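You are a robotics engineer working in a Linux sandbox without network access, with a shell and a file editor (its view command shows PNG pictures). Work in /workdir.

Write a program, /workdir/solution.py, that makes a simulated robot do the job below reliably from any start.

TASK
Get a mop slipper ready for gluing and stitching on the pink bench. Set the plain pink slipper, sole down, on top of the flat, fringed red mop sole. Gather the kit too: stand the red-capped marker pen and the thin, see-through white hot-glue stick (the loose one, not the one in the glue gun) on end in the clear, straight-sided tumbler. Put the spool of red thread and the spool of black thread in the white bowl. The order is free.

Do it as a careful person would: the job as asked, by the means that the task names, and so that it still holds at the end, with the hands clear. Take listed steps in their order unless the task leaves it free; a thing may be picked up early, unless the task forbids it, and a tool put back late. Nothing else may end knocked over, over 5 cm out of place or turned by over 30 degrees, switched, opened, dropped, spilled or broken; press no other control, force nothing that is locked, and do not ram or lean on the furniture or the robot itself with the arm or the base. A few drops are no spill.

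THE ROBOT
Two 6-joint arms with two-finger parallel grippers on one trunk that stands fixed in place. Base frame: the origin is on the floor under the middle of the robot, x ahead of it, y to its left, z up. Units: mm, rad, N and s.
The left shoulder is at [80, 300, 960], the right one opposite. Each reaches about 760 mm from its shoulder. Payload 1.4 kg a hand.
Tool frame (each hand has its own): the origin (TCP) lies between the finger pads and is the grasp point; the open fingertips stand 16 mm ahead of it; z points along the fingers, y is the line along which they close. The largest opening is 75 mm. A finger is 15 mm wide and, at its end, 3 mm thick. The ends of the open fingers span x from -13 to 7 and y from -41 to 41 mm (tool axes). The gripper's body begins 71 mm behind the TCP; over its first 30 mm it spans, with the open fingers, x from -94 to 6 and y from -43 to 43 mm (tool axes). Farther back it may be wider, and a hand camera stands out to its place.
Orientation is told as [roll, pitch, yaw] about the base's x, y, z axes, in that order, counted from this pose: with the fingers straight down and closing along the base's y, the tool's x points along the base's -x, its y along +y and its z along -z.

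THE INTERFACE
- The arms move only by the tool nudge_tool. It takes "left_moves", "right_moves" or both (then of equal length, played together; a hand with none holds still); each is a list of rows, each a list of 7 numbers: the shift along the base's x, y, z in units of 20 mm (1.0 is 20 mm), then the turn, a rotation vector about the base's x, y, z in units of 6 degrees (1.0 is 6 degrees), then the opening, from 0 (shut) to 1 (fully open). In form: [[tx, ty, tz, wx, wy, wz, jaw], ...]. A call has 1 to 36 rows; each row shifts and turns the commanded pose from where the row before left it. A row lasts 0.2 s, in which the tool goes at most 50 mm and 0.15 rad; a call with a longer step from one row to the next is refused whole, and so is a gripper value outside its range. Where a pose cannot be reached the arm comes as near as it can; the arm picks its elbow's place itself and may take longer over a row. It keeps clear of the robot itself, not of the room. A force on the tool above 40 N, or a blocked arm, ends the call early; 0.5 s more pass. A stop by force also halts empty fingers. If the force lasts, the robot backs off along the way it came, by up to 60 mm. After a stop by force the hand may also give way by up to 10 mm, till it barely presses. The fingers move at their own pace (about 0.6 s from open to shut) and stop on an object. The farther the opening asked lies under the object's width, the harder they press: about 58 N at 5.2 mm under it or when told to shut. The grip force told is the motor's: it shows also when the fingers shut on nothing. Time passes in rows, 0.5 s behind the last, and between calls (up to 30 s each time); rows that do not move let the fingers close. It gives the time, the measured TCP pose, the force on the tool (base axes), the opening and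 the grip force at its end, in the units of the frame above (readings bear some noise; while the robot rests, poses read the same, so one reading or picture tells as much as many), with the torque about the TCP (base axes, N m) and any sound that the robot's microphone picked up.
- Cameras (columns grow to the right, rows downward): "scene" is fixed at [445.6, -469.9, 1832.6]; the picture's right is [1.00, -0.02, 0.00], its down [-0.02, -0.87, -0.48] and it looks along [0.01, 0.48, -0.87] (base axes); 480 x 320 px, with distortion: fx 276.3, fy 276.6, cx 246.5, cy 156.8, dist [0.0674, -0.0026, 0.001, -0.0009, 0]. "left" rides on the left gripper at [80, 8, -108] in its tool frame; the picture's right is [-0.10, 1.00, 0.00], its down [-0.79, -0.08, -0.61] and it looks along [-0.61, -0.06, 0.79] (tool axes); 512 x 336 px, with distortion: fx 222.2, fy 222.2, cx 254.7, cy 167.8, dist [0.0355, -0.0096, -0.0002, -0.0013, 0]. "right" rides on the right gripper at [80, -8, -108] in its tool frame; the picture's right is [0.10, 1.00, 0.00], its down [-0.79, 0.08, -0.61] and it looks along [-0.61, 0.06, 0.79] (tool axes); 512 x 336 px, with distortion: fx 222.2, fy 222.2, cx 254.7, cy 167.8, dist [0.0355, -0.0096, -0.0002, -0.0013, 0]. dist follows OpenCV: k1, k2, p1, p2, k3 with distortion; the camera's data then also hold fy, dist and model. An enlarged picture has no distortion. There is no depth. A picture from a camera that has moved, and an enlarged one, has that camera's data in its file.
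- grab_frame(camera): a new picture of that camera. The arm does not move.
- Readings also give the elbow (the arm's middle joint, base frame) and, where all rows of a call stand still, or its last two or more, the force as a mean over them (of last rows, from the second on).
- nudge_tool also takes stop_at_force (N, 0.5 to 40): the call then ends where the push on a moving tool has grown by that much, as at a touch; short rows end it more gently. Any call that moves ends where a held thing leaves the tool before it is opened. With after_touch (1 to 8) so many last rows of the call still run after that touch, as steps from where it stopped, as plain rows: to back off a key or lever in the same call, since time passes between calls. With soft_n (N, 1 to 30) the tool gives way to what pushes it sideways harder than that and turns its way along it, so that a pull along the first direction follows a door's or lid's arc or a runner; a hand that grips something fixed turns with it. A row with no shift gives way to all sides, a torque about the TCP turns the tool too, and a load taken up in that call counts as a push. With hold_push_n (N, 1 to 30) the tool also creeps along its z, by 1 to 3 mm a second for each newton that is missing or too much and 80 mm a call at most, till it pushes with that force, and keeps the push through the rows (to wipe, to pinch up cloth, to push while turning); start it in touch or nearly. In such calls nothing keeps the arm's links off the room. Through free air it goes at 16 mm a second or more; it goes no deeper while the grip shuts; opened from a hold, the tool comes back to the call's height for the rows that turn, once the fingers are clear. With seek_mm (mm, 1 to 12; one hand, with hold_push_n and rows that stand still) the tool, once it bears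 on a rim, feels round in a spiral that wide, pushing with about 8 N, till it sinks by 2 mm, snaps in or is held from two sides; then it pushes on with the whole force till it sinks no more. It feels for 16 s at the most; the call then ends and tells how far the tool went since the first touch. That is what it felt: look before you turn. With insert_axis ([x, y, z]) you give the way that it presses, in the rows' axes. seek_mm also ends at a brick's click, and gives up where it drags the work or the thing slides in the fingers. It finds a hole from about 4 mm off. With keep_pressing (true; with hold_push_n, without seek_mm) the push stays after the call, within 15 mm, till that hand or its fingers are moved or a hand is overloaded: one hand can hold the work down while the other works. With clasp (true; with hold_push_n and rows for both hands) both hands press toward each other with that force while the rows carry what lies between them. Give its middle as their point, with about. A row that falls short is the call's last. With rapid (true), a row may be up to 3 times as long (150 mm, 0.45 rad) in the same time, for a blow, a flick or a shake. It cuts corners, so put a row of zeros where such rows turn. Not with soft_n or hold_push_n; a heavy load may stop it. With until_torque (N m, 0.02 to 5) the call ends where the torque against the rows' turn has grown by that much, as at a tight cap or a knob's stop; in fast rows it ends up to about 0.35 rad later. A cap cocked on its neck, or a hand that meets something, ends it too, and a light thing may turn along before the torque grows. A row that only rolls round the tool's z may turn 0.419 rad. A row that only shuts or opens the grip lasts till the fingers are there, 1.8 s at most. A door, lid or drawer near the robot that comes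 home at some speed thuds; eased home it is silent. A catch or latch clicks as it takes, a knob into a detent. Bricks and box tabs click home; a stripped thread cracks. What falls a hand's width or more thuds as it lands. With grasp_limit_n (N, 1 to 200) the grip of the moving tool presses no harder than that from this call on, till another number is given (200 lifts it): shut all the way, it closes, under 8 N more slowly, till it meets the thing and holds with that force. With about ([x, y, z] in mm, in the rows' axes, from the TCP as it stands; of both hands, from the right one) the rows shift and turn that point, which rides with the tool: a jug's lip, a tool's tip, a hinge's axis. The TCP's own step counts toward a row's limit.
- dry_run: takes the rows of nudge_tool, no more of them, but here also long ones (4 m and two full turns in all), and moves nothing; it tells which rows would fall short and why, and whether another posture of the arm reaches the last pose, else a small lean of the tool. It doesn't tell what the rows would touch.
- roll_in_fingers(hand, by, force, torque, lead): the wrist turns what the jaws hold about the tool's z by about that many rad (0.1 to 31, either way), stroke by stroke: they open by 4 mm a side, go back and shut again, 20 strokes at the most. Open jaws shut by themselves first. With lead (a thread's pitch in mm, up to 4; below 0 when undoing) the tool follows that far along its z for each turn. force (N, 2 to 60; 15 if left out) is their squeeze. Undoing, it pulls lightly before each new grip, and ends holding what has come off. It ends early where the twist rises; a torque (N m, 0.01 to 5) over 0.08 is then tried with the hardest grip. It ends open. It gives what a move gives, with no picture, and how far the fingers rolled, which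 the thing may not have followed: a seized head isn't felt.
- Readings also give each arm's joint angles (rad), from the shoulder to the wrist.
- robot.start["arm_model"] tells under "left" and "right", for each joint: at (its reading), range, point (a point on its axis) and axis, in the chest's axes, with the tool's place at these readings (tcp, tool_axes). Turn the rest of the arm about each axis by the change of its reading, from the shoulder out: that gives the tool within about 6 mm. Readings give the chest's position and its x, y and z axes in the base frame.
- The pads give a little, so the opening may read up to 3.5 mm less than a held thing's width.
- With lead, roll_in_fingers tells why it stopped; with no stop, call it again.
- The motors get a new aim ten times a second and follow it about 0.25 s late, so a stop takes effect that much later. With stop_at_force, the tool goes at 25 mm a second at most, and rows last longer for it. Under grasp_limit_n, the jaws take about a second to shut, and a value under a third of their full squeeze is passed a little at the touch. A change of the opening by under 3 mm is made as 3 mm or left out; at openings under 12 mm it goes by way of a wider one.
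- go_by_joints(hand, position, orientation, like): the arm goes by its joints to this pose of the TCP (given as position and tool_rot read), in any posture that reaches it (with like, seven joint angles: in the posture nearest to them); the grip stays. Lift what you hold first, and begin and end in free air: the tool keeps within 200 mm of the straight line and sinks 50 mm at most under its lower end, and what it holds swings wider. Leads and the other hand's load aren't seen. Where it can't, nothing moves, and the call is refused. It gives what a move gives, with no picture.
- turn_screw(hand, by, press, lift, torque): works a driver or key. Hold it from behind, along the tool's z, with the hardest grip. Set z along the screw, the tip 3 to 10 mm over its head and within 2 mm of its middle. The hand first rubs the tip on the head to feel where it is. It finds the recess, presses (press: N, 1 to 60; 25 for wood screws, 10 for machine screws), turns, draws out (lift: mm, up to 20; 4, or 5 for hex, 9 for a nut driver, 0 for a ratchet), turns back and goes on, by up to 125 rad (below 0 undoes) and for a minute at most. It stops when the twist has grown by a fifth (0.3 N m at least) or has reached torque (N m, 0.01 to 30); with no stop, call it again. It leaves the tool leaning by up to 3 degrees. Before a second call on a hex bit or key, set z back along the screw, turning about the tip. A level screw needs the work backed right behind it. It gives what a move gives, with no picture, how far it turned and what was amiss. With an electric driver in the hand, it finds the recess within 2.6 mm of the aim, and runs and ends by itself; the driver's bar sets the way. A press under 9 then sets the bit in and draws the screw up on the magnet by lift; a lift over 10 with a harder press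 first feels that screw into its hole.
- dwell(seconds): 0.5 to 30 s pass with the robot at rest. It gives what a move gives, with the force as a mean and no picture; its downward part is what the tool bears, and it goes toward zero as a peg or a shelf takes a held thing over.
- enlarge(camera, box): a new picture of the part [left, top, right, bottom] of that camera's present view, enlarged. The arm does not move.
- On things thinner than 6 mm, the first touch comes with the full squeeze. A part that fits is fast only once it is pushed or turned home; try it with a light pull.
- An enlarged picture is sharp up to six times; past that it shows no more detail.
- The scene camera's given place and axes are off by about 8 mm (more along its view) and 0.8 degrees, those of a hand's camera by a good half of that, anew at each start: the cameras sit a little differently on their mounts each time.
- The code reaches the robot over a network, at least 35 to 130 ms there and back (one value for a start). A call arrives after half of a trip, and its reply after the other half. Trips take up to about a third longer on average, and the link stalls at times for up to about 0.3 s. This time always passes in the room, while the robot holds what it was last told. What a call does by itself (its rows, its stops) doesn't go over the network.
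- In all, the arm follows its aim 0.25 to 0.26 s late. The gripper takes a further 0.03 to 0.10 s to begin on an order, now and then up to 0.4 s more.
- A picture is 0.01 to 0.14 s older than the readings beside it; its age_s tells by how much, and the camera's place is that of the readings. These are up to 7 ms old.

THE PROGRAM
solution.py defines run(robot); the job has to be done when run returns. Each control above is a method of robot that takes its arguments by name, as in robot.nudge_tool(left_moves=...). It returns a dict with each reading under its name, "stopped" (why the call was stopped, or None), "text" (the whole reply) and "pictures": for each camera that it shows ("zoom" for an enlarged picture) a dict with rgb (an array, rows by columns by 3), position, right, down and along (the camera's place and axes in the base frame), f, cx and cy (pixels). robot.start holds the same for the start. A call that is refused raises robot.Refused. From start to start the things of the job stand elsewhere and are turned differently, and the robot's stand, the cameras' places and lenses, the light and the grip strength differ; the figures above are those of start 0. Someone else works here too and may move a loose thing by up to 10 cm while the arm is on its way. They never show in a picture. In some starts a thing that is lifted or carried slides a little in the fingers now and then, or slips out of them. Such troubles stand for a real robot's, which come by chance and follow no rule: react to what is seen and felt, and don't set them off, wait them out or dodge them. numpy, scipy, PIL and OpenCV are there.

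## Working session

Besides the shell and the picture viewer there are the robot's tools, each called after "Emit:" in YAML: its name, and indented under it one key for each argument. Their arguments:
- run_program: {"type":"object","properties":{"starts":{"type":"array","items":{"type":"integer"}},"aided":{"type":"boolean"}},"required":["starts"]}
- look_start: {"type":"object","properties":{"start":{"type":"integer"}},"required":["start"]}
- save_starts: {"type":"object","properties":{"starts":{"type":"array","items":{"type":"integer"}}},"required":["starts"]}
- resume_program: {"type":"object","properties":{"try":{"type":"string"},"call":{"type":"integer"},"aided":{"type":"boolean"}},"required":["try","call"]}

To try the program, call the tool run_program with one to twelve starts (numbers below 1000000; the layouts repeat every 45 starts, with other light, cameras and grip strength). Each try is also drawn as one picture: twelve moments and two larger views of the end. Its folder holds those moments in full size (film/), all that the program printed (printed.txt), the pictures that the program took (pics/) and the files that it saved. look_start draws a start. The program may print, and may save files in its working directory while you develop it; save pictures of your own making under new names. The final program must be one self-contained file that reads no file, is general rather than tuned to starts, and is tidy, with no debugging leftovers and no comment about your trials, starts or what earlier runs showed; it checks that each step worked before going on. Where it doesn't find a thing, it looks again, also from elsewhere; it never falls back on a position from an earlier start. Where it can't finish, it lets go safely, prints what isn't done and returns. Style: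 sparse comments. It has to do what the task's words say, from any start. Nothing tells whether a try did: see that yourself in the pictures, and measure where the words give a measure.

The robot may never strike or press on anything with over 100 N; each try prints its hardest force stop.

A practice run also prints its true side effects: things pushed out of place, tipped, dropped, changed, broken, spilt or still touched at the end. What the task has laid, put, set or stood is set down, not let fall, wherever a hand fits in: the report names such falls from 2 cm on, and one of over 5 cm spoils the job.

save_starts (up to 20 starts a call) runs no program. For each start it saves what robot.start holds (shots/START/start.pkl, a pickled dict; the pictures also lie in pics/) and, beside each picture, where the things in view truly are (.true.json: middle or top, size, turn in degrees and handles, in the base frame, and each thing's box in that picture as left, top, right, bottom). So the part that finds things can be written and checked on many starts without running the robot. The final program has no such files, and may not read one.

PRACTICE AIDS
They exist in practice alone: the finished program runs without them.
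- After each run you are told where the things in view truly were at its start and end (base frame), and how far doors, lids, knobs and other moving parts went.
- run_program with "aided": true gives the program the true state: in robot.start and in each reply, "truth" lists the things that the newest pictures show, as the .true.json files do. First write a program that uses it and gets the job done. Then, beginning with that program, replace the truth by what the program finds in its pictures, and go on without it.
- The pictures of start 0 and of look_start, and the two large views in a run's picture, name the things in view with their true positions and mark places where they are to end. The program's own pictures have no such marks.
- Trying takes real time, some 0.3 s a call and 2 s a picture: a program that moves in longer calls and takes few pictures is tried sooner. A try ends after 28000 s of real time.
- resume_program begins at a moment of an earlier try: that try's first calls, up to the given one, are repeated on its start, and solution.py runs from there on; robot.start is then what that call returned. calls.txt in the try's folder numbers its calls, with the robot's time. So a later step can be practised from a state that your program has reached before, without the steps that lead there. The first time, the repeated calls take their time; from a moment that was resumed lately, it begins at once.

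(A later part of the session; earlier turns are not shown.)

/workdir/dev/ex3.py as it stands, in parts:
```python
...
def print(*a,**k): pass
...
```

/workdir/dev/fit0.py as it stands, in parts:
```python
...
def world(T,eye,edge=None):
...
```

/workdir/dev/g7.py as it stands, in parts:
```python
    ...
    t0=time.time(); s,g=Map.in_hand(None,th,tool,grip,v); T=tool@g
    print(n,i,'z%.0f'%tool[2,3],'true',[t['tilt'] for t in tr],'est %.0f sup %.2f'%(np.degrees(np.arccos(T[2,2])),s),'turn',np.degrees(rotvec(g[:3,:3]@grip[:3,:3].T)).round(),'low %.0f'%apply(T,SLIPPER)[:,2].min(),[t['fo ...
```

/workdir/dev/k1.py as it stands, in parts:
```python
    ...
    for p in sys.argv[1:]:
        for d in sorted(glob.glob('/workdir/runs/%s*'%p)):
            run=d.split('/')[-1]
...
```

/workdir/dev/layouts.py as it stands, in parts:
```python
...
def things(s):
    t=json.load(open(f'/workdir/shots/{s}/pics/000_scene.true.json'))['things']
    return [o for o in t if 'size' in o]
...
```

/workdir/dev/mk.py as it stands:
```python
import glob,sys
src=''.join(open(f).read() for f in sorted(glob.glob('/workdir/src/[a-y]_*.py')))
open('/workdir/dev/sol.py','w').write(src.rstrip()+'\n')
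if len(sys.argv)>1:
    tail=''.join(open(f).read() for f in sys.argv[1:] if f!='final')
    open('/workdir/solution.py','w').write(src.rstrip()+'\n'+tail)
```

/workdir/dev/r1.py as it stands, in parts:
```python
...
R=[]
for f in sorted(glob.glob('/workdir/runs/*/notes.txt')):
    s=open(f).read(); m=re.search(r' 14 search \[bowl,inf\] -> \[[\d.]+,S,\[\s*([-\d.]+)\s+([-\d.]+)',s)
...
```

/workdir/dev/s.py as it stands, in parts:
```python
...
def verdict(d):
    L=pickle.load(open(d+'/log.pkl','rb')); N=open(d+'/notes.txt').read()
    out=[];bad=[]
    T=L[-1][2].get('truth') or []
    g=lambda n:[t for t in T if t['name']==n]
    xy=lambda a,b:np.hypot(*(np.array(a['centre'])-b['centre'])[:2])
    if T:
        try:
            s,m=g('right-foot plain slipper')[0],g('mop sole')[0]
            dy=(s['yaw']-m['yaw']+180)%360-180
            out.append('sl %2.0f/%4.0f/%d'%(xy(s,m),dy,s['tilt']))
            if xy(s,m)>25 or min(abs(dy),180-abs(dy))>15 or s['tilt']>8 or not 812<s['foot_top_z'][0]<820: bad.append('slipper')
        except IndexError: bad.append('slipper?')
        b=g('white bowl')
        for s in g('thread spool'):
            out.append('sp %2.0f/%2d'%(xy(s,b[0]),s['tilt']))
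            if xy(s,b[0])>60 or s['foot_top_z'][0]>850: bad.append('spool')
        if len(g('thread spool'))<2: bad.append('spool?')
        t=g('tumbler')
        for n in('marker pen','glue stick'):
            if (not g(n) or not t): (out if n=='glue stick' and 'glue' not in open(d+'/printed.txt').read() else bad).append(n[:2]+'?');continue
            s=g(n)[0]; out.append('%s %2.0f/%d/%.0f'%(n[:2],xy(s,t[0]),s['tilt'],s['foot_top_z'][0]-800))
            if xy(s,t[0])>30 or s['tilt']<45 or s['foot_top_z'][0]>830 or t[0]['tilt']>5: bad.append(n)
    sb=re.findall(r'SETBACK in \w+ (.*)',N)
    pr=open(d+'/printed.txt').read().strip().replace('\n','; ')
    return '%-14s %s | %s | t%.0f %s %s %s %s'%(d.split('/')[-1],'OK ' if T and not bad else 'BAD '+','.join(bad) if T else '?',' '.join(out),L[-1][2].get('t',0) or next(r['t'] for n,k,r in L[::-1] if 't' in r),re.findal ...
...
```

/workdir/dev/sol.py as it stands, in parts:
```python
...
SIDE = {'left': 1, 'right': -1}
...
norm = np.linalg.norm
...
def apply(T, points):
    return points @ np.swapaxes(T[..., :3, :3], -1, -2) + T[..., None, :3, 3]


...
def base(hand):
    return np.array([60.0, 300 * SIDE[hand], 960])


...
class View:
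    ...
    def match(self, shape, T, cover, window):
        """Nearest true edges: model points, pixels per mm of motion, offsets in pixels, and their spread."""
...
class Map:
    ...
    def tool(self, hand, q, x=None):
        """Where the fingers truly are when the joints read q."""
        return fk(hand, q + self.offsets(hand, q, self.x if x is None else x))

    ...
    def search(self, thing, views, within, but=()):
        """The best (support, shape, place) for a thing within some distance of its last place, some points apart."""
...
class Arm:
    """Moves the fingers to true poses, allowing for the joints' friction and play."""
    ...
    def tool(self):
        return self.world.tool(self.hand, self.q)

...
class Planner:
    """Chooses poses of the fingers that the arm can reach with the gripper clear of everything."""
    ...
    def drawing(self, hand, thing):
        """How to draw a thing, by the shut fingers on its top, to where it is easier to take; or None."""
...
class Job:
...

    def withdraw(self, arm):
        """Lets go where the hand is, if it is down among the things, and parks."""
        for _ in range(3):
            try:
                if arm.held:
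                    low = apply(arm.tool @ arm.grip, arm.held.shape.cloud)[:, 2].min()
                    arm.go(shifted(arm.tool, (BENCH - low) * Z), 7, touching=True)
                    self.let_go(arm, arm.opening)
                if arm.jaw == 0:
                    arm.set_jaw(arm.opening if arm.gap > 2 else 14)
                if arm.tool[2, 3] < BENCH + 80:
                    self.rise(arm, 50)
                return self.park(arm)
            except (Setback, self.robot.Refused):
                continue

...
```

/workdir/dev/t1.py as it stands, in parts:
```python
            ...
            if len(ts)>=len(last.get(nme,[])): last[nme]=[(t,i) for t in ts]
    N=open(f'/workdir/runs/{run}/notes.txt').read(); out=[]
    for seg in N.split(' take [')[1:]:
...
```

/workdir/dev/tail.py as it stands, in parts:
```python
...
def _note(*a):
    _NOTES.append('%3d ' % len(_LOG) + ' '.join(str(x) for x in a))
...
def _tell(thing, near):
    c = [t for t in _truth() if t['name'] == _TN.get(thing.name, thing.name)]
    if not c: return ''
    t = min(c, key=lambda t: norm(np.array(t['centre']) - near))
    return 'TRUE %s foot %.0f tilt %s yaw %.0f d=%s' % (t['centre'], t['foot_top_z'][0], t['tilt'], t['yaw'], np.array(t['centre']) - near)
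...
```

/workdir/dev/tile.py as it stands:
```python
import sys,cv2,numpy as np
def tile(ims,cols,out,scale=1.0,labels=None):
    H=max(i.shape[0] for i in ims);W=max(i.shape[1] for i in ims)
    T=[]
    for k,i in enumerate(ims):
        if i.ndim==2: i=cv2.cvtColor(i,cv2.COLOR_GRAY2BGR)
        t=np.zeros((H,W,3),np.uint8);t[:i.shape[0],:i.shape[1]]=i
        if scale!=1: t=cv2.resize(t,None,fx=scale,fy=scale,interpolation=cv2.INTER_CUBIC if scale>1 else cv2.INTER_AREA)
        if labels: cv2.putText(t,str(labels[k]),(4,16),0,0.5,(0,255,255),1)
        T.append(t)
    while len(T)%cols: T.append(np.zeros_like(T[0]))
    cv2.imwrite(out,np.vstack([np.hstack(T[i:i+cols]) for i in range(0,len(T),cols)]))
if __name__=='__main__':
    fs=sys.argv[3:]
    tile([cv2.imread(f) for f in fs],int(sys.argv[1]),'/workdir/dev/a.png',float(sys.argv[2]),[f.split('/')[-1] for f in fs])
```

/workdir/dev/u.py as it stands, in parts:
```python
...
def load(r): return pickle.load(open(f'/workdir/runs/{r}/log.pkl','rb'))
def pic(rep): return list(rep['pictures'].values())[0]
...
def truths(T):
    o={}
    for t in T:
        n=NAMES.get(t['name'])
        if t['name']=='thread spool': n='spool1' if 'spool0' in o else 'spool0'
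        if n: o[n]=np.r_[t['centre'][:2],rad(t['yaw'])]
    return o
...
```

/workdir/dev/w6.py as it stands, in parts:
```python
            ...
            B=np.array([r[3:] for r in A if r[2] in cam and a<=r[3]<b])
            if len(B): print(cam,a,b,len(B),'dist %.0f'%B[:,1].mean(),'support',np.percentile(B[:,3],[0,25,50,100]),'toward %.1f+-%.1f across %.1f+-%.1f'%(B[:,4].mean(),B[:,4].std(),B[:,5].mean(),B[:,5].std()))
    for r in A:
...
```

```bash
cd /workdir/dev && cat > dr.py <<'E'
"""the draws of logged runs: plan and true outcome"""
from u import *
import glob,re
for p in sys.argv[1:]:
  for d in sorted(glob.glob('/workdir/runs/%s*'%p),key=lambda d:int(d.split('start')[-1])):
    N=open(d+'/notes.txt').read().split('\n')
    if not any(re.search('choose.*draw',l) for l in N): continue
    L=load(d.split('/')[-1]); print(d.split('/')[-1],'layout',int(d.split('start')[-1])%45,open(d+'/printed.txt').read().strip())
    def sp(i,near,step):
        while 0<=i<len(L):
            c=[t for t in L[i][2].get('truth') or [] if t['name']=='thread spool' and t['foot_top_z'][0]<804]
            c=[t for t in c if norm(np.array(t['centre'][:2])-near)<120]
            if c: return min(c,key=lambda t:norm(np.array(t['centre'][:2])-near))
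            i+=step
    for j,l in enumerate(N):
        m=re.match(r'\s*(\d+) last_look \[(\w+),\w+ spool,Move\(c(\S+) p\[(.*?)\] pitch(\d+) gap(\d+)',l)
        if not m: continue
        i=int(m[1]);p=np.array(m[4].split(),float)
        e=next((x for x in N[j:] if 'withdraw' in x),None)
        a=sp(i,p[:2],-1)
        if not a or norm(np.array(a['centre'][:2])-base(m[2])[:2])<600 and m[6]!='0': continue
        b=sp(int(e.split()[0])+1,np.array(a['centre'][:2]),1) if e else None
        sb=[x.split('SETBACK')[1] for x in N[j:N.index(e,j)] if 'SETBACK' in x] if e else ''
        print('  %3d %s %s c%s pitch%s'%(i,'draw' if m[6]=='0' else 'take',m[2],m[3],m[5]),'dist %.0f'%norm(np.array(a['centre'][:2])-base(m[2])[:2]),a['centre'],'tilt',a['tilt'],'->',b and (np.array(b['centre'])-a['centre'],b['tilt']),sb or '')
E
python3 dr.py 029 037 039
```

```text
029_start243 layout 18 
   42 take right c4.0 pitch42 dist 614 [636.0, -86.0, 821.0] tilt 0 -> (array([68., 61.,  2.]), 174) 
   68 draw right c46.9 pitch72 dist 777 [773.0, 8.0, 825.0] tilt 26 -> (array([ -7.,  -7., -11.]), 90) 
   86 draw right c32.5 pitch63 dist 750 [752.0, -11.0, 815.0] tilt 94 -> (array([-48., -14.,   8.]), 174) 
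  105 take right c9.2 pitch54 dist 750 [752.0, -11.0, 815.0] tilt 94 -> None 
029_start286 layout 16 
   43 take right c4.1 pitch48 dist 663 [675.0, -52.0, 821.0] tilt 0 -> (array([  38., -110.,    0.]), 0) 
   75 draw right c17.1 pitch69 dist 659 [707.0, -176.0, 821.0] tilt 0 -> (array([-21., -53.,   0.]), 0) 
   94 take right c6.3 pitch54 dist 630 [686.0, -229.0, 821.0] tilt 0 -> None 
029_start288 layout 18 
   42 take right c4.0 pitch42 dist 614 [636.0, -86.0, 821.0] tilt 0 -> (array([95., 69.,  0.]), 180) 
   69 draw right c61.7 pitch72 dist 774 [770.0, 7.0, 825.0] tilt 27 -> (array([ -5., -10., -11.]), 90) 
   85 draw right c29.9 pitch63 dist 758 [760.0, -10.0, 818.0] tilt 104 -> (array([-29.,  -7.,   3.]), 180) 
  103 draw right c7.3 pitch60 dist 728 [731.0, -17.0, 821.0] tilt 180 -> None 
  118 take right c11.7 pitch60 dist 728 [731.0, -17.0, 821.0] tilt 180 -> None 
029_start331 layout 16 
   43 take right c4.1 pitch48 dist 663 [675.0, -52.0, 821.0] tilt 0 -> (array([  38., -110.,    0.]), 0) 
   71 draw right c14.8 pitch69 dist 658 [706.0, -174.0, 821.0] tilt 0 -> (array([-22., -55.,   0.]), 0) 
   87 take right c6.2 pitch54 dist 628 [684.0, -229.0, 821.0] tilt 0 -> None 
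029_start333 layout 18 Not done: the red spool is not in its place (bowl).
   57 take right c9.2 pitch54 dist 705 [707.0, -19.0, 821.0] tilt 0 -> (array([73., 30.,  0.]), 0) 
   86 draw right c47.0 pitch72 dist 789 [784.0, 13.0, 823.0] tilt 1 -> (array([ 5.,  2., -2.]), 0) 
029_start354 layout 39 Not done: the red spool is not in its place (bowl).
   76 draw left c22.0 pitch69 dist 774 [768.0, -13.0, 821.0] tilt 0 -> (array([0., 0., 0.]), 0) 
   91 draw left c28.1 pitch69 dist 774 [767.0, -16.0, 821.0] tilt 0 -> (array([0., 0., 0.]), 0) 
  110 draw left c29.7 pitch72 dist 780 [772.0, -18.0, 821.0] tilt 0 -> (array([0., 0., 0.]), 0) 
  127 draw left c45.5 pitch72 dist 787 [779.0, -20.0, 821.0] tilt 0 -> (array([0., 0., 0.]), 0) 
  145 draw left c82.9 pitch75 dist 786 [777.0, -22.0, 821.0] tilt 0 -> (array([0., 0., 0.]), 0) 
  160 draw left c71.2 pitch75 dist 791 [782.0, -24.0, 821.0] tilt 0 -> (array([0., 0., 0.]), 0) 
029_start378 layout 18 Not done: the red spool is not in its place (bowl).
   41 take right c4.0 pitch42 dist 614 [636.0, -86.0, 821.0] tilt 0 -> None 
029_start489 layout 39 
   70 draw left c26.2 pitch69 dist 752 [749.0, -2.0, 814.0] tilt 90 -> (array([0., 0., 0.]), 90) 
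   85 draw left c36.0 pitch63 dist 703 [707.0, 24.0, 821.0] tilt 180 -> (array([ 0., -3.,  0.]), 180) 
  100 take left c7.3 pitch57 dist 705 [707.0, 21.0, 821.0] tilt 180 -> None 
029_start534 layout 39 
   74 draw left c21.1 pitch69 dist 745 [741.0, -2.0, 821.0] tilt 0 -> (array([0., 0., 0.]), 0) 
   90 take left c17.1 pitch66 dist 745 [741.0, -2.0, 821.0] tilt 0 -> None 
029_start579 layout 39 
   72 draw left c25.7 pitch69 dist 769 [761.0, -16.0, 821.0] tilt 0 -> (array([0., 0., 0.]), 0) 
   90 draw left c22.1 pitch69 dist 764 [756.0, -14.0, 821.0] tilt 0 -> (array([0., 0., 0.]), 0) 
  106 draw left c17.6 pitch69 dist 767 [759.0, -15.0, 821.0] tilt 0 -> (array([0., 0., 0.]), 0) 
  122 draw left c20.1 pitch69 dist 764 [755.0, -17.0, 821.0] tilt 0 -> (array([0., 0., 0.]), 0) 
  139 draw left c18.1 pitch69 dist 758 [748.0, -17.0, 821.0] tilt 0 -> (array([0., 0., 0.]), 0) 
  156 draw left c15.4 pitch69 dist 753 [745.0, -13.0, 821.0] tilt 0 -> (array([0., 0., 0.]), 0) 
  171 draw left c13.5 pitch69 dist 727 [727.0, 10.0, 822.0] tilt 5 -> (array([ 1., -1., -1.]), 0) 
  185 take left c12.8 pitch63 dist 729 [728.0, 9.0, 821.0] tilt 0 -> None 
029_start624 layout 39 
   70 draw left c25.8 pitch69 dist 755 [751.0, -3.0, 821.0] tilt 0 -> (array([0., 0., 0.]), 0) 
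   85 draw left c13.0 pitch66 dist 723 [729.0, 25.0, 821.0] tilt 0 -> (array([-1.,  1.,  0.]), 0) 
   99 take left c10.3 pitch60 dist 722 [728.0, 26.0, 821.0] tilt 0 -> (array([-12., -36.,  -7.]), 90) [' in take the fingers missed the red spool']
  118 draw left c26.0 pitch60 dist 719 [713.0, 0.0, 814.0] tilt 90 -> (array([-4., 12.,  0.]), 90) 
  134 take right c19.8 pitch54 dist 720 [709.0, 12.0, 814.0] tilt 90 -> None 
029_start3054 layout 39 
   73 draw left c26.5 pitch69 dist 749 [745.0, -2.0, 814.0] tilt 90 -> (array([0., 0., 0.]), 90) 
   89 draw left c34.9 pitch63 dist 743 [742.0, 6.0, 818.0] tilt 104 -> (array([-26.,  14.,   4.]), 180) 
  109 take left c9.2 pitch60 dist 743 [742.0, 6.0, 818.0] tilt 104 -> None 
037_start4156 layout 16 
   78 take right c4.1 pitch48 dist 663 [675.0, -52.0, 821.0] tilt 0 -> (array([  38., -110.,    0.]), 0) 
  136 draw right c15.1 pitch69 dist 656 [705.0, -178.0, 821.0] tilt 0 -> (array([-20., -46.,   0.]), 0) 
  151 take right c7.7 pitch48 dist 630 [685.0, -224.0, 821.0] tilt 0 -> None 
037_start4158 layout 18 
   72 take right c4.0 pitch42 dist 614 [636.0, -86.0, 821.0] tilt 0 -> (array([72., 41.,  1.]), 179) 
  156 draw right c49.3 pitch72 dist 776 [772.0, 8.0, 825.0] tilt 24 -> (array([ -5.,  -9., -11.]), 90) 
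  172 draw right c34.3 pitch63 dist 756 [757.0, -6.0, 823.0] tilt 123 -> (array([-49., -39.,  -1.]), 179) 
  189 draw right c7.7 pitch63 dist 696 [708.0, -45.0, 822.0] tilt 179 -> (array([-1.,  0., -1.]), 180) 
  206 take right c6.6 pitch57 dist 695 [707.0, -45.0, 821.0] tilt 180 -> None 
039_start4179 layout 39 
  157 draw left c26.6 pitch69 dist 764 [757.0, -13.0, 821.0] tilt 0 -> (array([0., 0., 0.]), 0) 
  173 draw left c18.9 pitch69 dist 724 [725.0, 13.0, 822.0] tilt 0 -> (array([-1.,  1., -1.]), 0) 
  188 take left c11.2 pitch60 dist 723 [724.0, 14.0, 821.0] tilt 0 -> None 
039_start4224 layout 39 
  168 draw left c27.0 pitch69 dist 755 [751.0, -5.0, 821.0] tilt 0 -> (array([0., 0., 0.]), 0) 
  183 draw left c14.6 pitch69 dist 718 [725.0, 29.0, 821.0] tilt 0 -> (array([-1.,  1.,  0.]), 0) 
  197 take left c11.0 pitch60 dist 717 [724.0, 30.0, 821.0] tilt 0 -> None 
```

```bash
cd /workdir/dev && sed -i 's/a=sp(i,p\[:2\],-1)/a=sp(i-1,p[:2],-1)/' dr.py && python3 dr.py 029_start354 029_start579 029_start333 039 | cut -c1-150; cat > force.py <<'E'

_init = Job.__init__
def _only(self, robot):
    _init(self, robot); self.items = [self.world.things[n] for n in ('red spool',)]
Job.__init__ = _only
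_choose = Planner.choose
def _forced(self, things):
    t = things[0] if things else None
    if t and t.tries < 1:
        o = [(m.cost, h) for h in SIDE for m in [self.drawing(h, t)] if m]
        if o:
            _note('choose -> forced draw'); return min(o)[1], t, 'draw'
    return None
Planner.choose = _forced
_follow = Arm.follow
def _split(self, path, touching=False):
    if not (touching and self.jaw == 0 and not self.held): return _follow(self, path, touching)
    for part in np.array_split(path, 6):
        _follow(self, part, touching)
        want = self.world.tool(self.hand, part[-1])
        _note('STROKE want', apply(want, 16 * Z)[0], 'is', apply(self.tool, 16 * Z)[0], 'lag', np.degrees(self.aim - self.reading), 'q', np.degrees(self.q), _tell(self.world.things['red spool'], self.tool[:3, 3]))
        self.robot.grab_frame(camera=self.hand)
Arm.follow = _split
E
python3 mk.py tail.py force.py
```

```text
029_start354 layout 39 Not done: the red spool is not in its place (bowl).
   76 draw left c22.0 pitch69 dist 770 [764.0, -13.0, 821.0] tilt 0 -> (array([4., 0., 0.]), 0) 
   91 draw left c28.1 pitch69 dist 774 [768.0, -13.0, 821.0] tilt 0 -> (array([-1., -3.,  0.]), 0) 
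  110 draw left c29.7 pitch72 dist 774 [767.0, -16.0, 821.0] tilt 0 -> (array([ 5., -2.,  0.]), 0) 
  127 draw left c45.5 pitch72 dist 780 [772.0, -18.0, 821.0] tilt 0 -> (array([ 7., -2.,  0.]), 0) 
  145 draw left c82.9 pitch75 dist 787 [779.0, -20.0, 821.0] tilt 0 -> (array([-2., -2.,  0.]), 0) 
  160 draw left c71.2 pitch75 dist 786 [777.0, -22.0, 821.0] tilt 0 -> (array([ 5., -2.,  0.]), 0) 
029_start579 layout 39 
   72 draw left c25.7 pitch69 dist 770 [764.0, -13.0, 821.0] tilt 0 -> (array([-3., -3.,  0.]), 0) 
   90 draw left c22.1 pitch69 dist 769 [761.0, -16.0, 821.0] tilt 0 -> (array([-5.,  2.,  0.]), 0) 
  106 draw left c17.6 pitch69 dist 764 [756.0, -14.0, 821.0] tilt 0 -> (array([ 3., -1.,  0.]), 0) 
  122 draw left c20.1 pitch69 dist 767 [759.0, -15.0, 821.0] tilt 0 -> (array([-4., -2.,  0.]), 0) 
  139 draw left c18.1 pitch69 dist 764 [755.0, -17.0, 821.0] tilt 0 -> (array([-7.,  0.,  0.]), 0) 
  156 draw left c15.4 pitch69 dist 758 [748.0, -17.0, 821.0] tilt 0 -> (array([-3.,  4.,  0.]), 0) 
  171 draw left c13.5 pitch69 dist 753 [745.0, -13.0, 821.0] tilt 0 -> (array([-17.,  22.,   0.]), 0) 
  185 take left c12.8 pitch63 dist 729 [728.0, 9.0, 821.0] tilt 0 -> None 
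029_start333 layout 18 Not done: the red spool is not in its place (bowl).
   57 take right c9.2 pitch54 dist 705 [707.0, -19.0, 821.0] tilt 0 -> (array([73., 30.,  0.]), 0) 
   86 draw right c47.0 pitch72 dist 784 [780.0, 11.0, 821.0] tilt 0 -> (array([9., 4., 0.]), 0) 
039_start4179 layout 39 
  157 draw left c26.6 pitch69 dist 770 [764.0, -13.0, 821.0] tilt 0 -> (array([-7.,  0.,  0.]), 0) 
  173 draw left c18.9 pitch69 dist 764 [757.0, -13.0, 821.0] tilt 0 -> (array([-33.,  27.,   0.]), 0) 
  188 take left c11.2 pitch60 dist 723 [724.0, 14.0, 821.0] tilt 0 -> None 
039_start4224 layout 39 
  168 draw left c27.0 pitch69 dist 770 [764.0, -13.0, 821.0] tilt 0 -> (array([-13.,   8.,   0.]), 0) 
  183 draw left c14.6 pitch69 dist 755 [751.0, -5.0, 821.0] tilt 0 -> (array([-27.,  35.,   0.]), 0) 
  197 take left c11.0 pitch60 dist 717 [724.0, 30.0, 821.0] tilt 0 -> None 
```

Emit:
run_program:
  starts: [5044,354,579]
  aided: true

```text
start 5044: the program ran to its end; ended at 177 s after 59 calls; force stops 0; side effects: none; picture: runs/042_start5044/film.png
truly, at the start (base frame, mm): thread spool middle [767.0, -121.0, 821.0], turned 149.0 degrees; white bowl middle [630.0, 0.0, 831.0], turned 166.0 degrees; thread spool middle [560.0, -135.0, 821.0], turned -133.0 degrees; glue stick middle [504.0, -206.0, 803.0], turned 180.0 degrees; tumbler middle [638.0, -196.0, 855.0], turned 169.0 degrees; marker pen middle [645.0, -320.0, 809.0], turned 0.0 degrees; right-foot plain slipper middle [600.0, 161.0, 834.0], turned 0.0 degrees; mop sole middle [637.0, 417.0, 808.0], turned -170.0 degrees; mending drawer middle [670.0, -283.0, 673.0], slid to 0.0 (shut 0.0, open 340.0); craft drawer middle [670.0, 250.0, 673.0], slid to 0.0 (shut 0.0,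 open 340.0)
truly, at the end (base frame, mm): thread spool middle [730.0, -101.0, 821.0], turned 157.0 degrees; white bowl middle [630.0, 0.0, 831.0], turned 166.0 degrees; thread spool middle [560.0, -135.0, 821.0], turned -133.0 degrees; glue stick middle [504.0, -206.0, 803.0], turned 180.0 degrees; tumbler middle [638.0, -196.0, 855.0], turned 169.0 degrees; marker pen middle [645.0, -320.0, 809.0], turned 0.0 degrees; right-foot plain slipper middle [600.0, 161.0, 834.0], turned 0.0 degrees; mop sole middle [637.0, 417.0, 808.0], turned -170.0 degrees
truly, parts that move: mending drawer slides from 0 (shut) to 340 (open) mm: 0 at the start, 0 to 0 on the way, 0 at the end; craft drawer slides from 0 (shut) to 340 (open) mm: 0 at the start, 0 to 0 on the way, 0 at the end; glue gun trigger slides from 0 (shut) to 14 (open) mm: -0 at the start, -0 to -0 on the way, -0 at the end; glue gun switch slides from 0 (shut) to 12 (open) mm: 0 at the start, 0 to 0 on the way, 0 at the end
Not done: the red spool is not in its place (bowl).

start 354: the program ran to its end; ended at 181 s after 87 calls; force stops 0; side effects: none; picture: runs/042_start354/film.png
truly, at the start (base frame, mm): thread spool middle [764.0, -13.0, 821.0], turned -22.0 degrees; white bowl middle [521.0, 82.0, 831.0], turned 87.0 degrees; thread spool middle [542.0, -188.0, 821.0], turned 112.0 degrees; glue stick middle [466.0, -164.0, 803.0], turned 77.0 degrees; tumbler middle [674.0, -95.0, 855.0], turned -120.0 degrees; marker pen middle [523.0, -300.0, 809.0], turned 57.0 degrees; right-foot plain slipper middle [600.0, 261.0, 834.0], turned 0.0 degrees; mop sole middle [583.0, 486.0, 808.0], turned 2.0 degrees; craft drawer middle [670.0, 350.0, 673.0], slid to 0.0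 (shut 0.0, open 340.0); mending drawer middle [670.0, -183.0, 673.0], slid to 0.0 (shut 0.0, open 340.0)
truly, at the end (base frame, mm): thread spool middle [770.0, -12.0, 821.0], turned -14.0 degrees; white bowl middle [521.0, 82.0, 831.0], turned 87.0 degrees; thread spool middle [542.0, -188.0, 821.0], turned 112.0 degrees; glue stick middle [466.0, -164.0, 803.0], turned 77.0 degrees; tumbler middle [674.0, -95.0, 855.0], turned -120.0 degrees; marker pen middle [523.0, -300.0, 809.0], turned 57.0 degrees; right-foot plain slipper middle [600.0, 261.0, 834.0], turned 0.0 degrees; mop sole middle [583.0, 486.0, 808.0], turned 2.0 degrees
truly, parts that move: craft drawer slides from 0 (shut) to 340 (open) mm: 0 at the start, 0 to 0 on the way, 0 at the end; mending drawer slides from 0 (shut) to 340 (open) mm: 0 at the start, 0 to 0 on the way, 0 at the end; glue gun trigger slides from 0 (shut) to 14 (open) mm: -0 at the start, -0 to -0 on the way, -0 at the end; loaded glue stick slides from 0 (shut) to 80 (open) mm: 0 at the start, 0 to 0 on the way, 0 at the end; glue gun switch slides from 0 (shut) to 12 (open) mm: 0 at the start, 0 to 0 on the way, 0 at the end
Not done: the red spool is not in its place (bowl).

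start 579: the program ran to its end; ended at 227 s after 85 calls; force stops 0; side effects: none; picture: runs/042_start579/film.png
truly, at the start (base frame, mm): thread spool middle [764.0, -13.0, 821.0], turned -22.0 degrees; white bowl middle [521.0, 82.0, 831.0], turned 87.0 degrees; thread spool middle [542.0, -188.0, 821.0], turned 112.0 degrees; glue stick middle [466.0, -164.0, 803.0], turned 77.0 degrees; tumbler middle [674.0, -95.0, 855.0], turned -120.0 degrees; marker pen middle [523.0, -300.0, 809.0], turned 57.0 degrees; right-foot plain slipper middle [600.0, 261.0, 834.0], turned 0.0 degrees; mop sole middle [583.0, 486.0, 808.0], turned 2.0 degrees; craft drawer middle [670.0, 350.0, 673.0], slid to 0.0 (shut 0.0, open 340.0); mending drawer middle [670.0, -183.0, 673.0], slid to 0.0 (shut 0.0, open 340.0)
truly, at the end (base frame, mm): thread spool middle [742.0, 32.0, 821.0], turned 63.0 degrees; white bowl middle [521.0, 82.0, 831.0], turned 87.0 degrees; thread spool middle [542.0, -188.0, 821.0], turned 112.0 degrees; glue stick middle [466.0, -164.0, 803.0], turned 77.0 degrees; tumbler middle [674.0, -95.0, 855.0], turned -120.0 degrees; marker pen middle [523.0, -300.0, 809.0], turned 57.0 degrees; right-foot plain slipper middle [600.0, 261.0, 834.0], turned 0.0 degrees; mop sole middle [583.0, 486.0, 808.0], turned 2.0 degrees
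truly, parts that move: craft drawer slides from 0 (shut) to 340 (open) mm: 0 at the start, 0 to 0 on the way, 0 at the end; mending drawer slides from 0 (shut) to 340 (open) mm: 0 at the start, 0 to 0 on the way, 0 at the end; glue gun trigger slides from 0 (shut) to 14 (open) mm: -0 at the start, -0 to -0 on the way, -0 at the end; loaded glue stick slides from 0 (shut) to 80 (open) mm: 0 at the start, 0 to 0 on the way, 0 at the end
Not done: the red spool is not in its place (bowl).
```

```bash
cd /workdir && for s in 5044 354 579; do echo == $s; grep "STROKE\|last_look\| go \|drawing" runs/042_start$s/notes.txt | sed 's/foot 800//; s/ yaw.*//' | cut -c1-230; done; cd dev; cat > dv.py <<'E'
from u import *
I=[]
for run in sys.argv[1:]:
    L=load(run); N=open(f'/workdir/runs/{run}/notes.txt').read().split('\n')
    idx=[int(l.split()[0]) for l in N if 'STROKE' in l]
    for i in idx:
        im=pic(L[i][2])['rgb'][:,:,::-1]
        im=cv2.resize(np.uint8(im[50:250,150:350]),(210,210),interpolation=cv2.INTER_CUBIC); cv2.putText(im,'%s %d'%(run[9:],i),(3,16),0,.5,(255,255,0),1); I.append(im)
I+=[I[0]*0]*(-len(I)%6)
cv2.imwrite('a.png',np.vstack([np.hstack(I[k:k+6]) for k in range(0,len(I),6)]))
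E
python3 dv.py 042_start5044 042_start354 042_start579
```

```text
== 5044
  2 go [[337.6 301.  965.1],30] ->  err [-2.1  0.1 -0.6] F [6.2, -0.3, 1.5] gap 75.1 n=None 
  4 go [[ 338.9 -299.6  964.5],30] ->  err [-2.   0.4 -2.1] F [1.4, 0.0, -1.8] gap 75.1 n=None 
 33 drawing [left,red spool] ->  None
 33 drawing [right,red spool] -> Move(c34.3 p[ 761.5 -125.6  847.3] pitch63 gap0) [-35.   35.7   0. ]
 33 drawing [right,red spool] -> Move(c34.3 p[ 761.5 -125.6  847.3] pitch63 gap0) [-35.   35.7   0. ]
 38 drawing [right,red spool] -> Move(c42.0 p[ 761.9 -125.5  847.3] pitch63 gap0) [-35.   35.7   0. ]
 39 go [[ 761.9 -125.5  897.3]] ->  err [-0.2  0.4 -2.9] F [-8.7, -3.2, 0.1] gap 0.0 n=2 
 40 go [[ 761.9 -125.5  865.3]] ->  err [ 1.  -0.9  3.3] F [-8.0, -1.4, 0.1] gap 0.0 n=2 
 42 last_look [right,red spool,Move(c42.0 p[ 761.9 -125.5  847.3] pitch63 gap0)] -> [ 762.  -125.5  847.3] 
 43 STROKE want [ 776.3 -124.4  844. ] is [ 778.7 -124.7  848.6] lag [0.  1.3 0.3 0.4 0.  0.4] q [15.9 73.9 21.9 17.  11.3  8.4] TRUE [767.0, -121.0, 821.0]  tilt 0
 45 STROKE want [ 776.2 -124.4  833.1] is [ 783.  -121.8  846.7] lag [0.2 1.5 0.9 1.7 0.4 0.3] q [16.  74.5 22.6 13.9 11.3  8.6] TRUE [766.0, -121.0, 822.0]  tilt 0
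 47 STROKE want [ 772.2 -120.3  832. ] is [ 779.6 -120.2  846.6] lag [ 0.3 -0.4  1.7  1.3  0.1  0.2] q [16.5 72.7 26.4 12.1 12.1  8.8] TRUE [763.0, -120.0, 822.0]  tilt 0
 49 STROKE want [ 760.1 -107.9  832. ] is [ 768.  -109.4  845.1] lag [ 0.5 -0.3  1.9  2.  -0.1  0.4] q [18.  68.5 35.5  7.4 13.7  9.5] TRUE [752.0, -114.0, 822.0]  tilt 0
 51 STROKE want [747.3 -94.8 832. ] is [753.6 -94.5 844.4] lag [ 0.5 -0.1  1.8  1.9 -0.4  0.6] q [20.  65.6 41.3  4.9 15.5 10.2] TRUE [739.0, -104.0, 821.0]  tilt 0
 53 STROKE want [741.3 -88.7 832. ] is [747.8 -89.  844.2] lag [ 0.5 -0.2  1.8  1.9 -0.3  0.6] q [20.7 64.6 43.4  4.  16.1 10.8] TRUE [733.0, -102.0, 822.0]  tilt 0
 55 go [[733.3 -90.  895.8],12] ->  err [ -5.5   2.3 -13.6] F [-0.4, -0.9, -2.3] gap 0.0 n=None 
 59 drawing [left,red spool] ->  None
 59 drawing [right,red spool] ->  None
== 354
  2 go [[336.2 297.7 965.2],30] ->  err [-2.6 -0.6 -1.6] F [0.8, 0.6, -1.7] gap 75.0 n=None 
  4 go [[ 339.1 -302.3  964.6],30] ->  err [-1.   0.1 -1.7] F [2.4, 0.4, -0.2] gap 75.0 n=None 
 33 drawing [left,red spool] -> Move(c21.9 p[748.2 -11.  845.7] pitch69 gap0) [-38.9  31.4   0. ]
 33 drawing [right,red spool] ->  None
 33 drawing [left,red spool] -> Move(c21.9 p[748.2 -11.  845.7] pitch69 gap0) [-38.9  31.4   0. ]
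 37 drawing [left,red spool] -> Move(c26.0 p[748.3 -11.2 845.7] pitch69 gap0) [-38.9  31.4   0. ]
 38 go [[730.   -3.  895.7]] ->  err [-0.4 -0.5 -1.7] F [-4.9, 2.3, 0.6] gap 0.0 n=2 
 39 go [[741.7  -8.2 863.7]] ->  err [-1.1 -0.2  2.7] F [2.1, -1.6, 0.3] gap 0.0 n=2 
 41 last_look [left,red spool,Move(c26.0 p[748.3 -11.2 845.7] pitch69 gap0)] -> [748.3 -11.3 845.7] 
 42 STROKE want [761.5 -14.4 845.7] is [761.8 -14.  846.4] lag [ 0.1  1.6 -1.7  0.8 -0.3 -0.1] q [-22.9  85.1  10.7  15.6  -8.2 -68.6] TRUE [764.0, -13.0, 821.0]  tilt 0
 44 STROKE want [762.8 -14.9 833.1] is [768.9 -16.6 845.5] lag [ 0.   0.5  0.7  1.1 -0.2  0. ] q [-22.9  89.4   4.7  14.7  -8.4 -69.1] TRUE [766.0, -14.0, 822.0]  tilt 1
 46 STROKE want [758.3 -11.3 832. ] is [761.1 -14.1 846.2] lag [ 0.3  0.7 -1.2  2.9  0.2  0.4] q [-22.9  82.4  18.8   7.6  -8.  -68.9] TRUE [760.0, -11.0, 822.0]  tilt 4
 48 STROKE want [744.8  -0.4 832. ] is [747.9  -4.7 845.4] lag [ 0.5 -0.1  0.4  1.8  0.2  0.4] q [-22.5  75.2  33.8   0.1  -7.5 -68.6] TRUE [758.0, -10.0, 823.0]  tilt 9
 50 STROKE want [730.5  11.2 832. ] is [730.2  12.8 826.7] lag [ 0.4 -1.   0.8 -0.9  0.4  0. ] q [-21.7  70.4  45.   -3.2  -7.2 -68. ] TRUE [758.0, -13.0, 821.0]  tilt 0
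 52 STROKE want [723.9  16.6 832. ] is [723.3  19.7 829.3] lag [ 0.1 -0.9  0.1 -0.6  0.1 -0. ] q [-21.3  67.8  50.5  -6.5  -6.7 -68.3] TRUE [758.0, -13.0, 821.0]  tilt 0
 54 go [[708.8  23.3 880.1],12] ->  err [ 0.4 -0.1 -1.4] F [8.7, -2.4, -2.9] gap 0.0 n=None 
 56 go [[708.9  23.2 928.3],12] ->  err [-0.5  0.4  0.7] F [0.6, 0.0, -2.6] gap 13.9 n=None 
 59 drawing [left,red spool] -> Move(c14.7 p[745.4 -13.  845.7] pitch69 gap0) [-38.8  31.6   0. ]
 59 drawing [right,red spool] ->  None
 59 drawing [left,red spool] -> Move(c14.7 p[745.4 -13.  845.7] pitch69 gap0) [-38.8  31.6   0. ]
 63 drawing [left,red spool] -> Move(c18.9 p[745.4 -13.1 845.7] pitch69 gap0) [-38.8  31.6   0. ]
 65 go [[727.2  -4.9 895.7]] ->  err [ 0.   0.5 -1.5] F [-8.9, 4.4, 0.4] gap 0.0 n=2 
 67 go [[738.8 -10.2 863.7]] ->  err [-1.  -0.6 -0. ] F [0.2, -0.1, 1.1] gap 0.0 n=2 
 69 last_look [left,red spool,Move(c18.9 p[745.4 -13.1 845.7] pitch69 gap0)] -> [745.4 -13.2 845.7] 
 70 STROKE want [759.5 -16.8 843.8] is [760.2 -18.2 846. ] lag [ 0.2  1.4 -0.6  1.2  0.   0.2] q [-23.2  84.9  11.8  14.1  -8.1 -68.8] TRUE [760.0, -14.0, 822.0]  tilt 0
 72 STROKE want [759.9 -16.9 833.1] is [762.6 -18.8 846.3] lag [ 0.3  2.8 -2.7  2.6 -0.3  0. ] q [-23.2  85.3  12.4  11.6  -8.2 -68.8] TRUE [763.0, -15.0, 822.0]  tilt 1
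 74 STROKE want [755.5 -13.3 832. ] is [759.8 -14.7 846.2] lag [ 0.2 -0.1  0.7  1.3 -0.1  0.4] q [-23.   82.2  18.9   8.2  -8.  -68.9] TRUE [761.0, -12.0, 822.0]  tilt 1
 76 STROKE want [742.1  -2.4 832. ] is [742.1  -3.3 835.6] lag [ 0.3 -0.1 -0.4  1.3  0.4  0.2] q [-22.7  74.5  35.9   0.   -7.8 -68.5] TRUE [770.0, -12.0, 821.0]  tilt 0
 78 STROKE want [727.8   9.3 832. ] is [726.1  10.  825.6] lag [ 0.4 -0.9  0.  -0.1  0.7  0.1] q [-22.1  69.9  46.6  -4.5  -7.4 -68.2] TRUE [770.0, -12.0, 821.0]  tilt 0
 80 STROKE want [721.2  14.7 832. ] is [719.4  13.8 828.6] lag [ 0.5 -1.   0.2 -0.5  0.6  0.1] q [-21.9  67.6  50.8  -6.4  -6.9 -68.5] TRUE [770.0, -12.0, 821.0]  tilt 0
 82 go [[705.   17.5 879.4],12] ->  err [ 0.9  2.9 -3.9] F [-0.1, 0.2, -2.0] gap 0.0 n=None 
 84 go [[705.8  20.5 925.5],12] ->  err [-0.1 -0.1  2.9] F [-0.4, -0.6, -2.2] gap 13.9 n=None 
== 579
  2 go [[336.2 297.7 965.4],30] ->  err [-1.3  0.3 -0.5] F [1.5, 0.5, -1.0] gap 75.0 n=None 
  4 go [[ 339.  -302.2  964.6],30] ->  err [-2.1  0.1 -1.7] F [1.2, -0.5, -1.6] gap 75.0 n=None 
 33 drawing [left,red spool] -> Move(c17.8 p[750.5 -11.9 845.7] pitch69 gap0) [-29.5  40.4   0. ]
 33 drawing [right,red spool] ->  None
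 33 drawing [left,red spool] -> Move(c17.8 p[750.5 -11.9 845.7] pitch69 gap0) [-29.5  40.4   0. ]
 37 drawing [left,red spool] -> Move(c22.2 p[750.8 -12.3 845.7] pitch69 gap0) [-29.5  40.4   0. ]
 38 go [[732.6  -4.2 895.7]] ->  err [ 1.1 -0.4  1.3] F [-7.5, 3.0, 1.1] gap 0.0 n=2 
 39 go [[744.3  -9.4 863.7]] ->  err [ 0.3 -0.6  3.7] F [-8.5, 2.8, 1.6] gap 0.0 n=2 
 41 last_look [left,red spool,Move(c22.2 p[750.8 -12.3 845.7] pitch69 gap0)] -> [750.9 -12.4 845.7] 
 42 STROKE want [764.1 -16.8 846. ] is [765.1 -17.  851.6] lag [-0.2  0.9  0.2 -0.  -0.3 -0.1] q [-21.6  87.3   7.3  16.3  -2.6 -79.9] TRUE [764.0, -13.0, 821.0]  tilt 0
 44 STROKE want [765.3 -17.3 833.1] is [766.7 -18.3 835.2] lag [-0.2  1.3 -2.6  3.1 -0.3  0.2] q [-21.6  90.5   5.9  13.2  -2.5 -80.4] TRUE [765.0, -14.0, 822.0]  tilt 3
 46 STROKE want [761.7 -12.6 832. ] is [764.3 -16.8 844.6] lag [ 0.4 -0.3  0.7  1.4  0.3  0.3] q [-21.5  85.9  13.7   9.5  -2.2 -79.9] TRUE [764.0, -13.0, 821.0]  tilt 0
 48 STROKE want [751.5   1.4 832. ] is [754.9  -1.  844.3] lag [ 0.4 -0.3  1.1  1.2 -0.   0.6] q [-20.4  78.   30.1   1.2  -1.1 -79.9] TRUE [762.0, -9.0, 823.0] foot 799 tilt 8
 50 STROKE want [740.6  16.2 832. ] is [740.9  19.7 830.2] lag [ 0.1 -0.5  0.2  1.1  0.1  0.5] q [-19.   72.9  42.4  -4.4  -0.3 -79. ] TRUE [752.0, 1.0, 821.0] foot 795 tilt 64
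 52 STROKE want [735.6  23.2 832. ] is [733.7  22.8 824.4] lag [ 0.3 -1.   0.5 -0.9  0.4  0.1] q [-19.   71.4  45.5  -4.7  -0.2 -78.8] TRUE [755.0, -2.0, 814.0] foot 795 tilt 90
 54 go [[719.6  27.6 875.4],12] ->  err [-1.3  1.3 -3.7] F [3.8, -2.8, -1.9] gap 0.0 n=None 
 56 go [[718.1  28.9 921.1],12] ->  err [-0.3  0.1 -2.3] F [-0.1, 0.4, -2.4] gap 14.1 n=None 
 59 drawing [left,red spool] -> Move(c18.9 p[740.2   5.4 831.7] pitch63 gap0) [-29.8  40.1   0. ]
 59 drawing [right,red spool] ->  None
 59 drawing [left,red spool] -> Move(c18.9 p[740.2   5.4 831.7] pitch63 gap0) [-29.8  40.1   0. ]
 63 drawing [left,red spool] -> Move(c23.1 p[740.4   5.1 831.7] pitch63 gap0) [-29.8  40.1   0. ]
 64 go [[722.   13.  881.7]] ->  err [ 0.2 -0.4  2.9] F [-2.4, 1.0, 1.4] gap 0.0 n=2 
 65 go [[733.8   7.9 849.7]] ->  err [-0.9 -1.1 -2.2] F [-3.3, 1.1, 1.0] gap 0.0 n=2 
 67 last_look [left,red spool,Move(c23.1 p[740.4   5.1 831.7] pitch63 gap0)] -> [740.3   4.9 831.7] 
 68 STROKE want [753.9   3.  828.4] is [754.    4.1 828.1] lag [-0.1  1.4 -1.6  1.1 -0.1 -0.3] q [-23.2  82.7  14.3  21.2 -13.7 -73. ] TRUE [755.0, -2.0, 814.0] foot 795 tilt 90
 70 STROKE want [754.5   2.8 817.6] is [758.6  -0.  824.4] lag [-0.2 -0.7  3.2 -2.1  0.  -0.2] q [-23.3  86.9   7.3  22.9 -13.4 -73.2] TRUE [755.0, -2.0, 814.0] foot 795 tilt 90
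 72 STROKE want [751.1   7.4 816.4] is [752.1   0.5 822.1] lag [ 0.5 -0.   1.   2.  -0.3  0.5] q [-23.3  80.7  21.9  13.2 -12.8 -73.2] TRUE [755.0, -1.0, 814.0] foot 795 tilt 90
 74 STROKE want [740.7  21.3 816.4] is [743.6  20.1 822.8] lag [ 0.4 -0.3  0.6  1.3  0.1  0.8] q [-22.1  74.3  34.2   8.1 -12.4 -72.7] TRUE [756.0, 14.0, 822.0] foot 796 tilt 117
 76 STROKE want [729.8  36.1 816.4] is [728.3  39.8 808.3] lag [ 0.2 -0.9  0.2 -0.2  0.2  0.4] q [-20.9  69.9  44.7   4.2 -11.6 -71.6] TRUE [742.0, 32.0, 821.0]  tilt 180
 78 STROKE want [724.6  43.  816.4] is [723.5  42.6 814.9] lag [ 0.3 -0.9  0.  -0.1  0.3  0.3] q [-20.7  67.4  48.8   1.9 -11.4 -71.7] TRUE [742.0, 32.0, 821.0]  tilt 180
 80 go [[709.4  44.6 867.2],12] ->  err [-0.9  0.6 -2.5] F [0.3, -1.7, -1.9] gap 0.0 n=None 
 82 go [[708.5  45.7 914.6],12] ->  err [-0.9  0.4  0.1] F [-0.4, 0.3, -2.2] gap 14.1 n=None 
```

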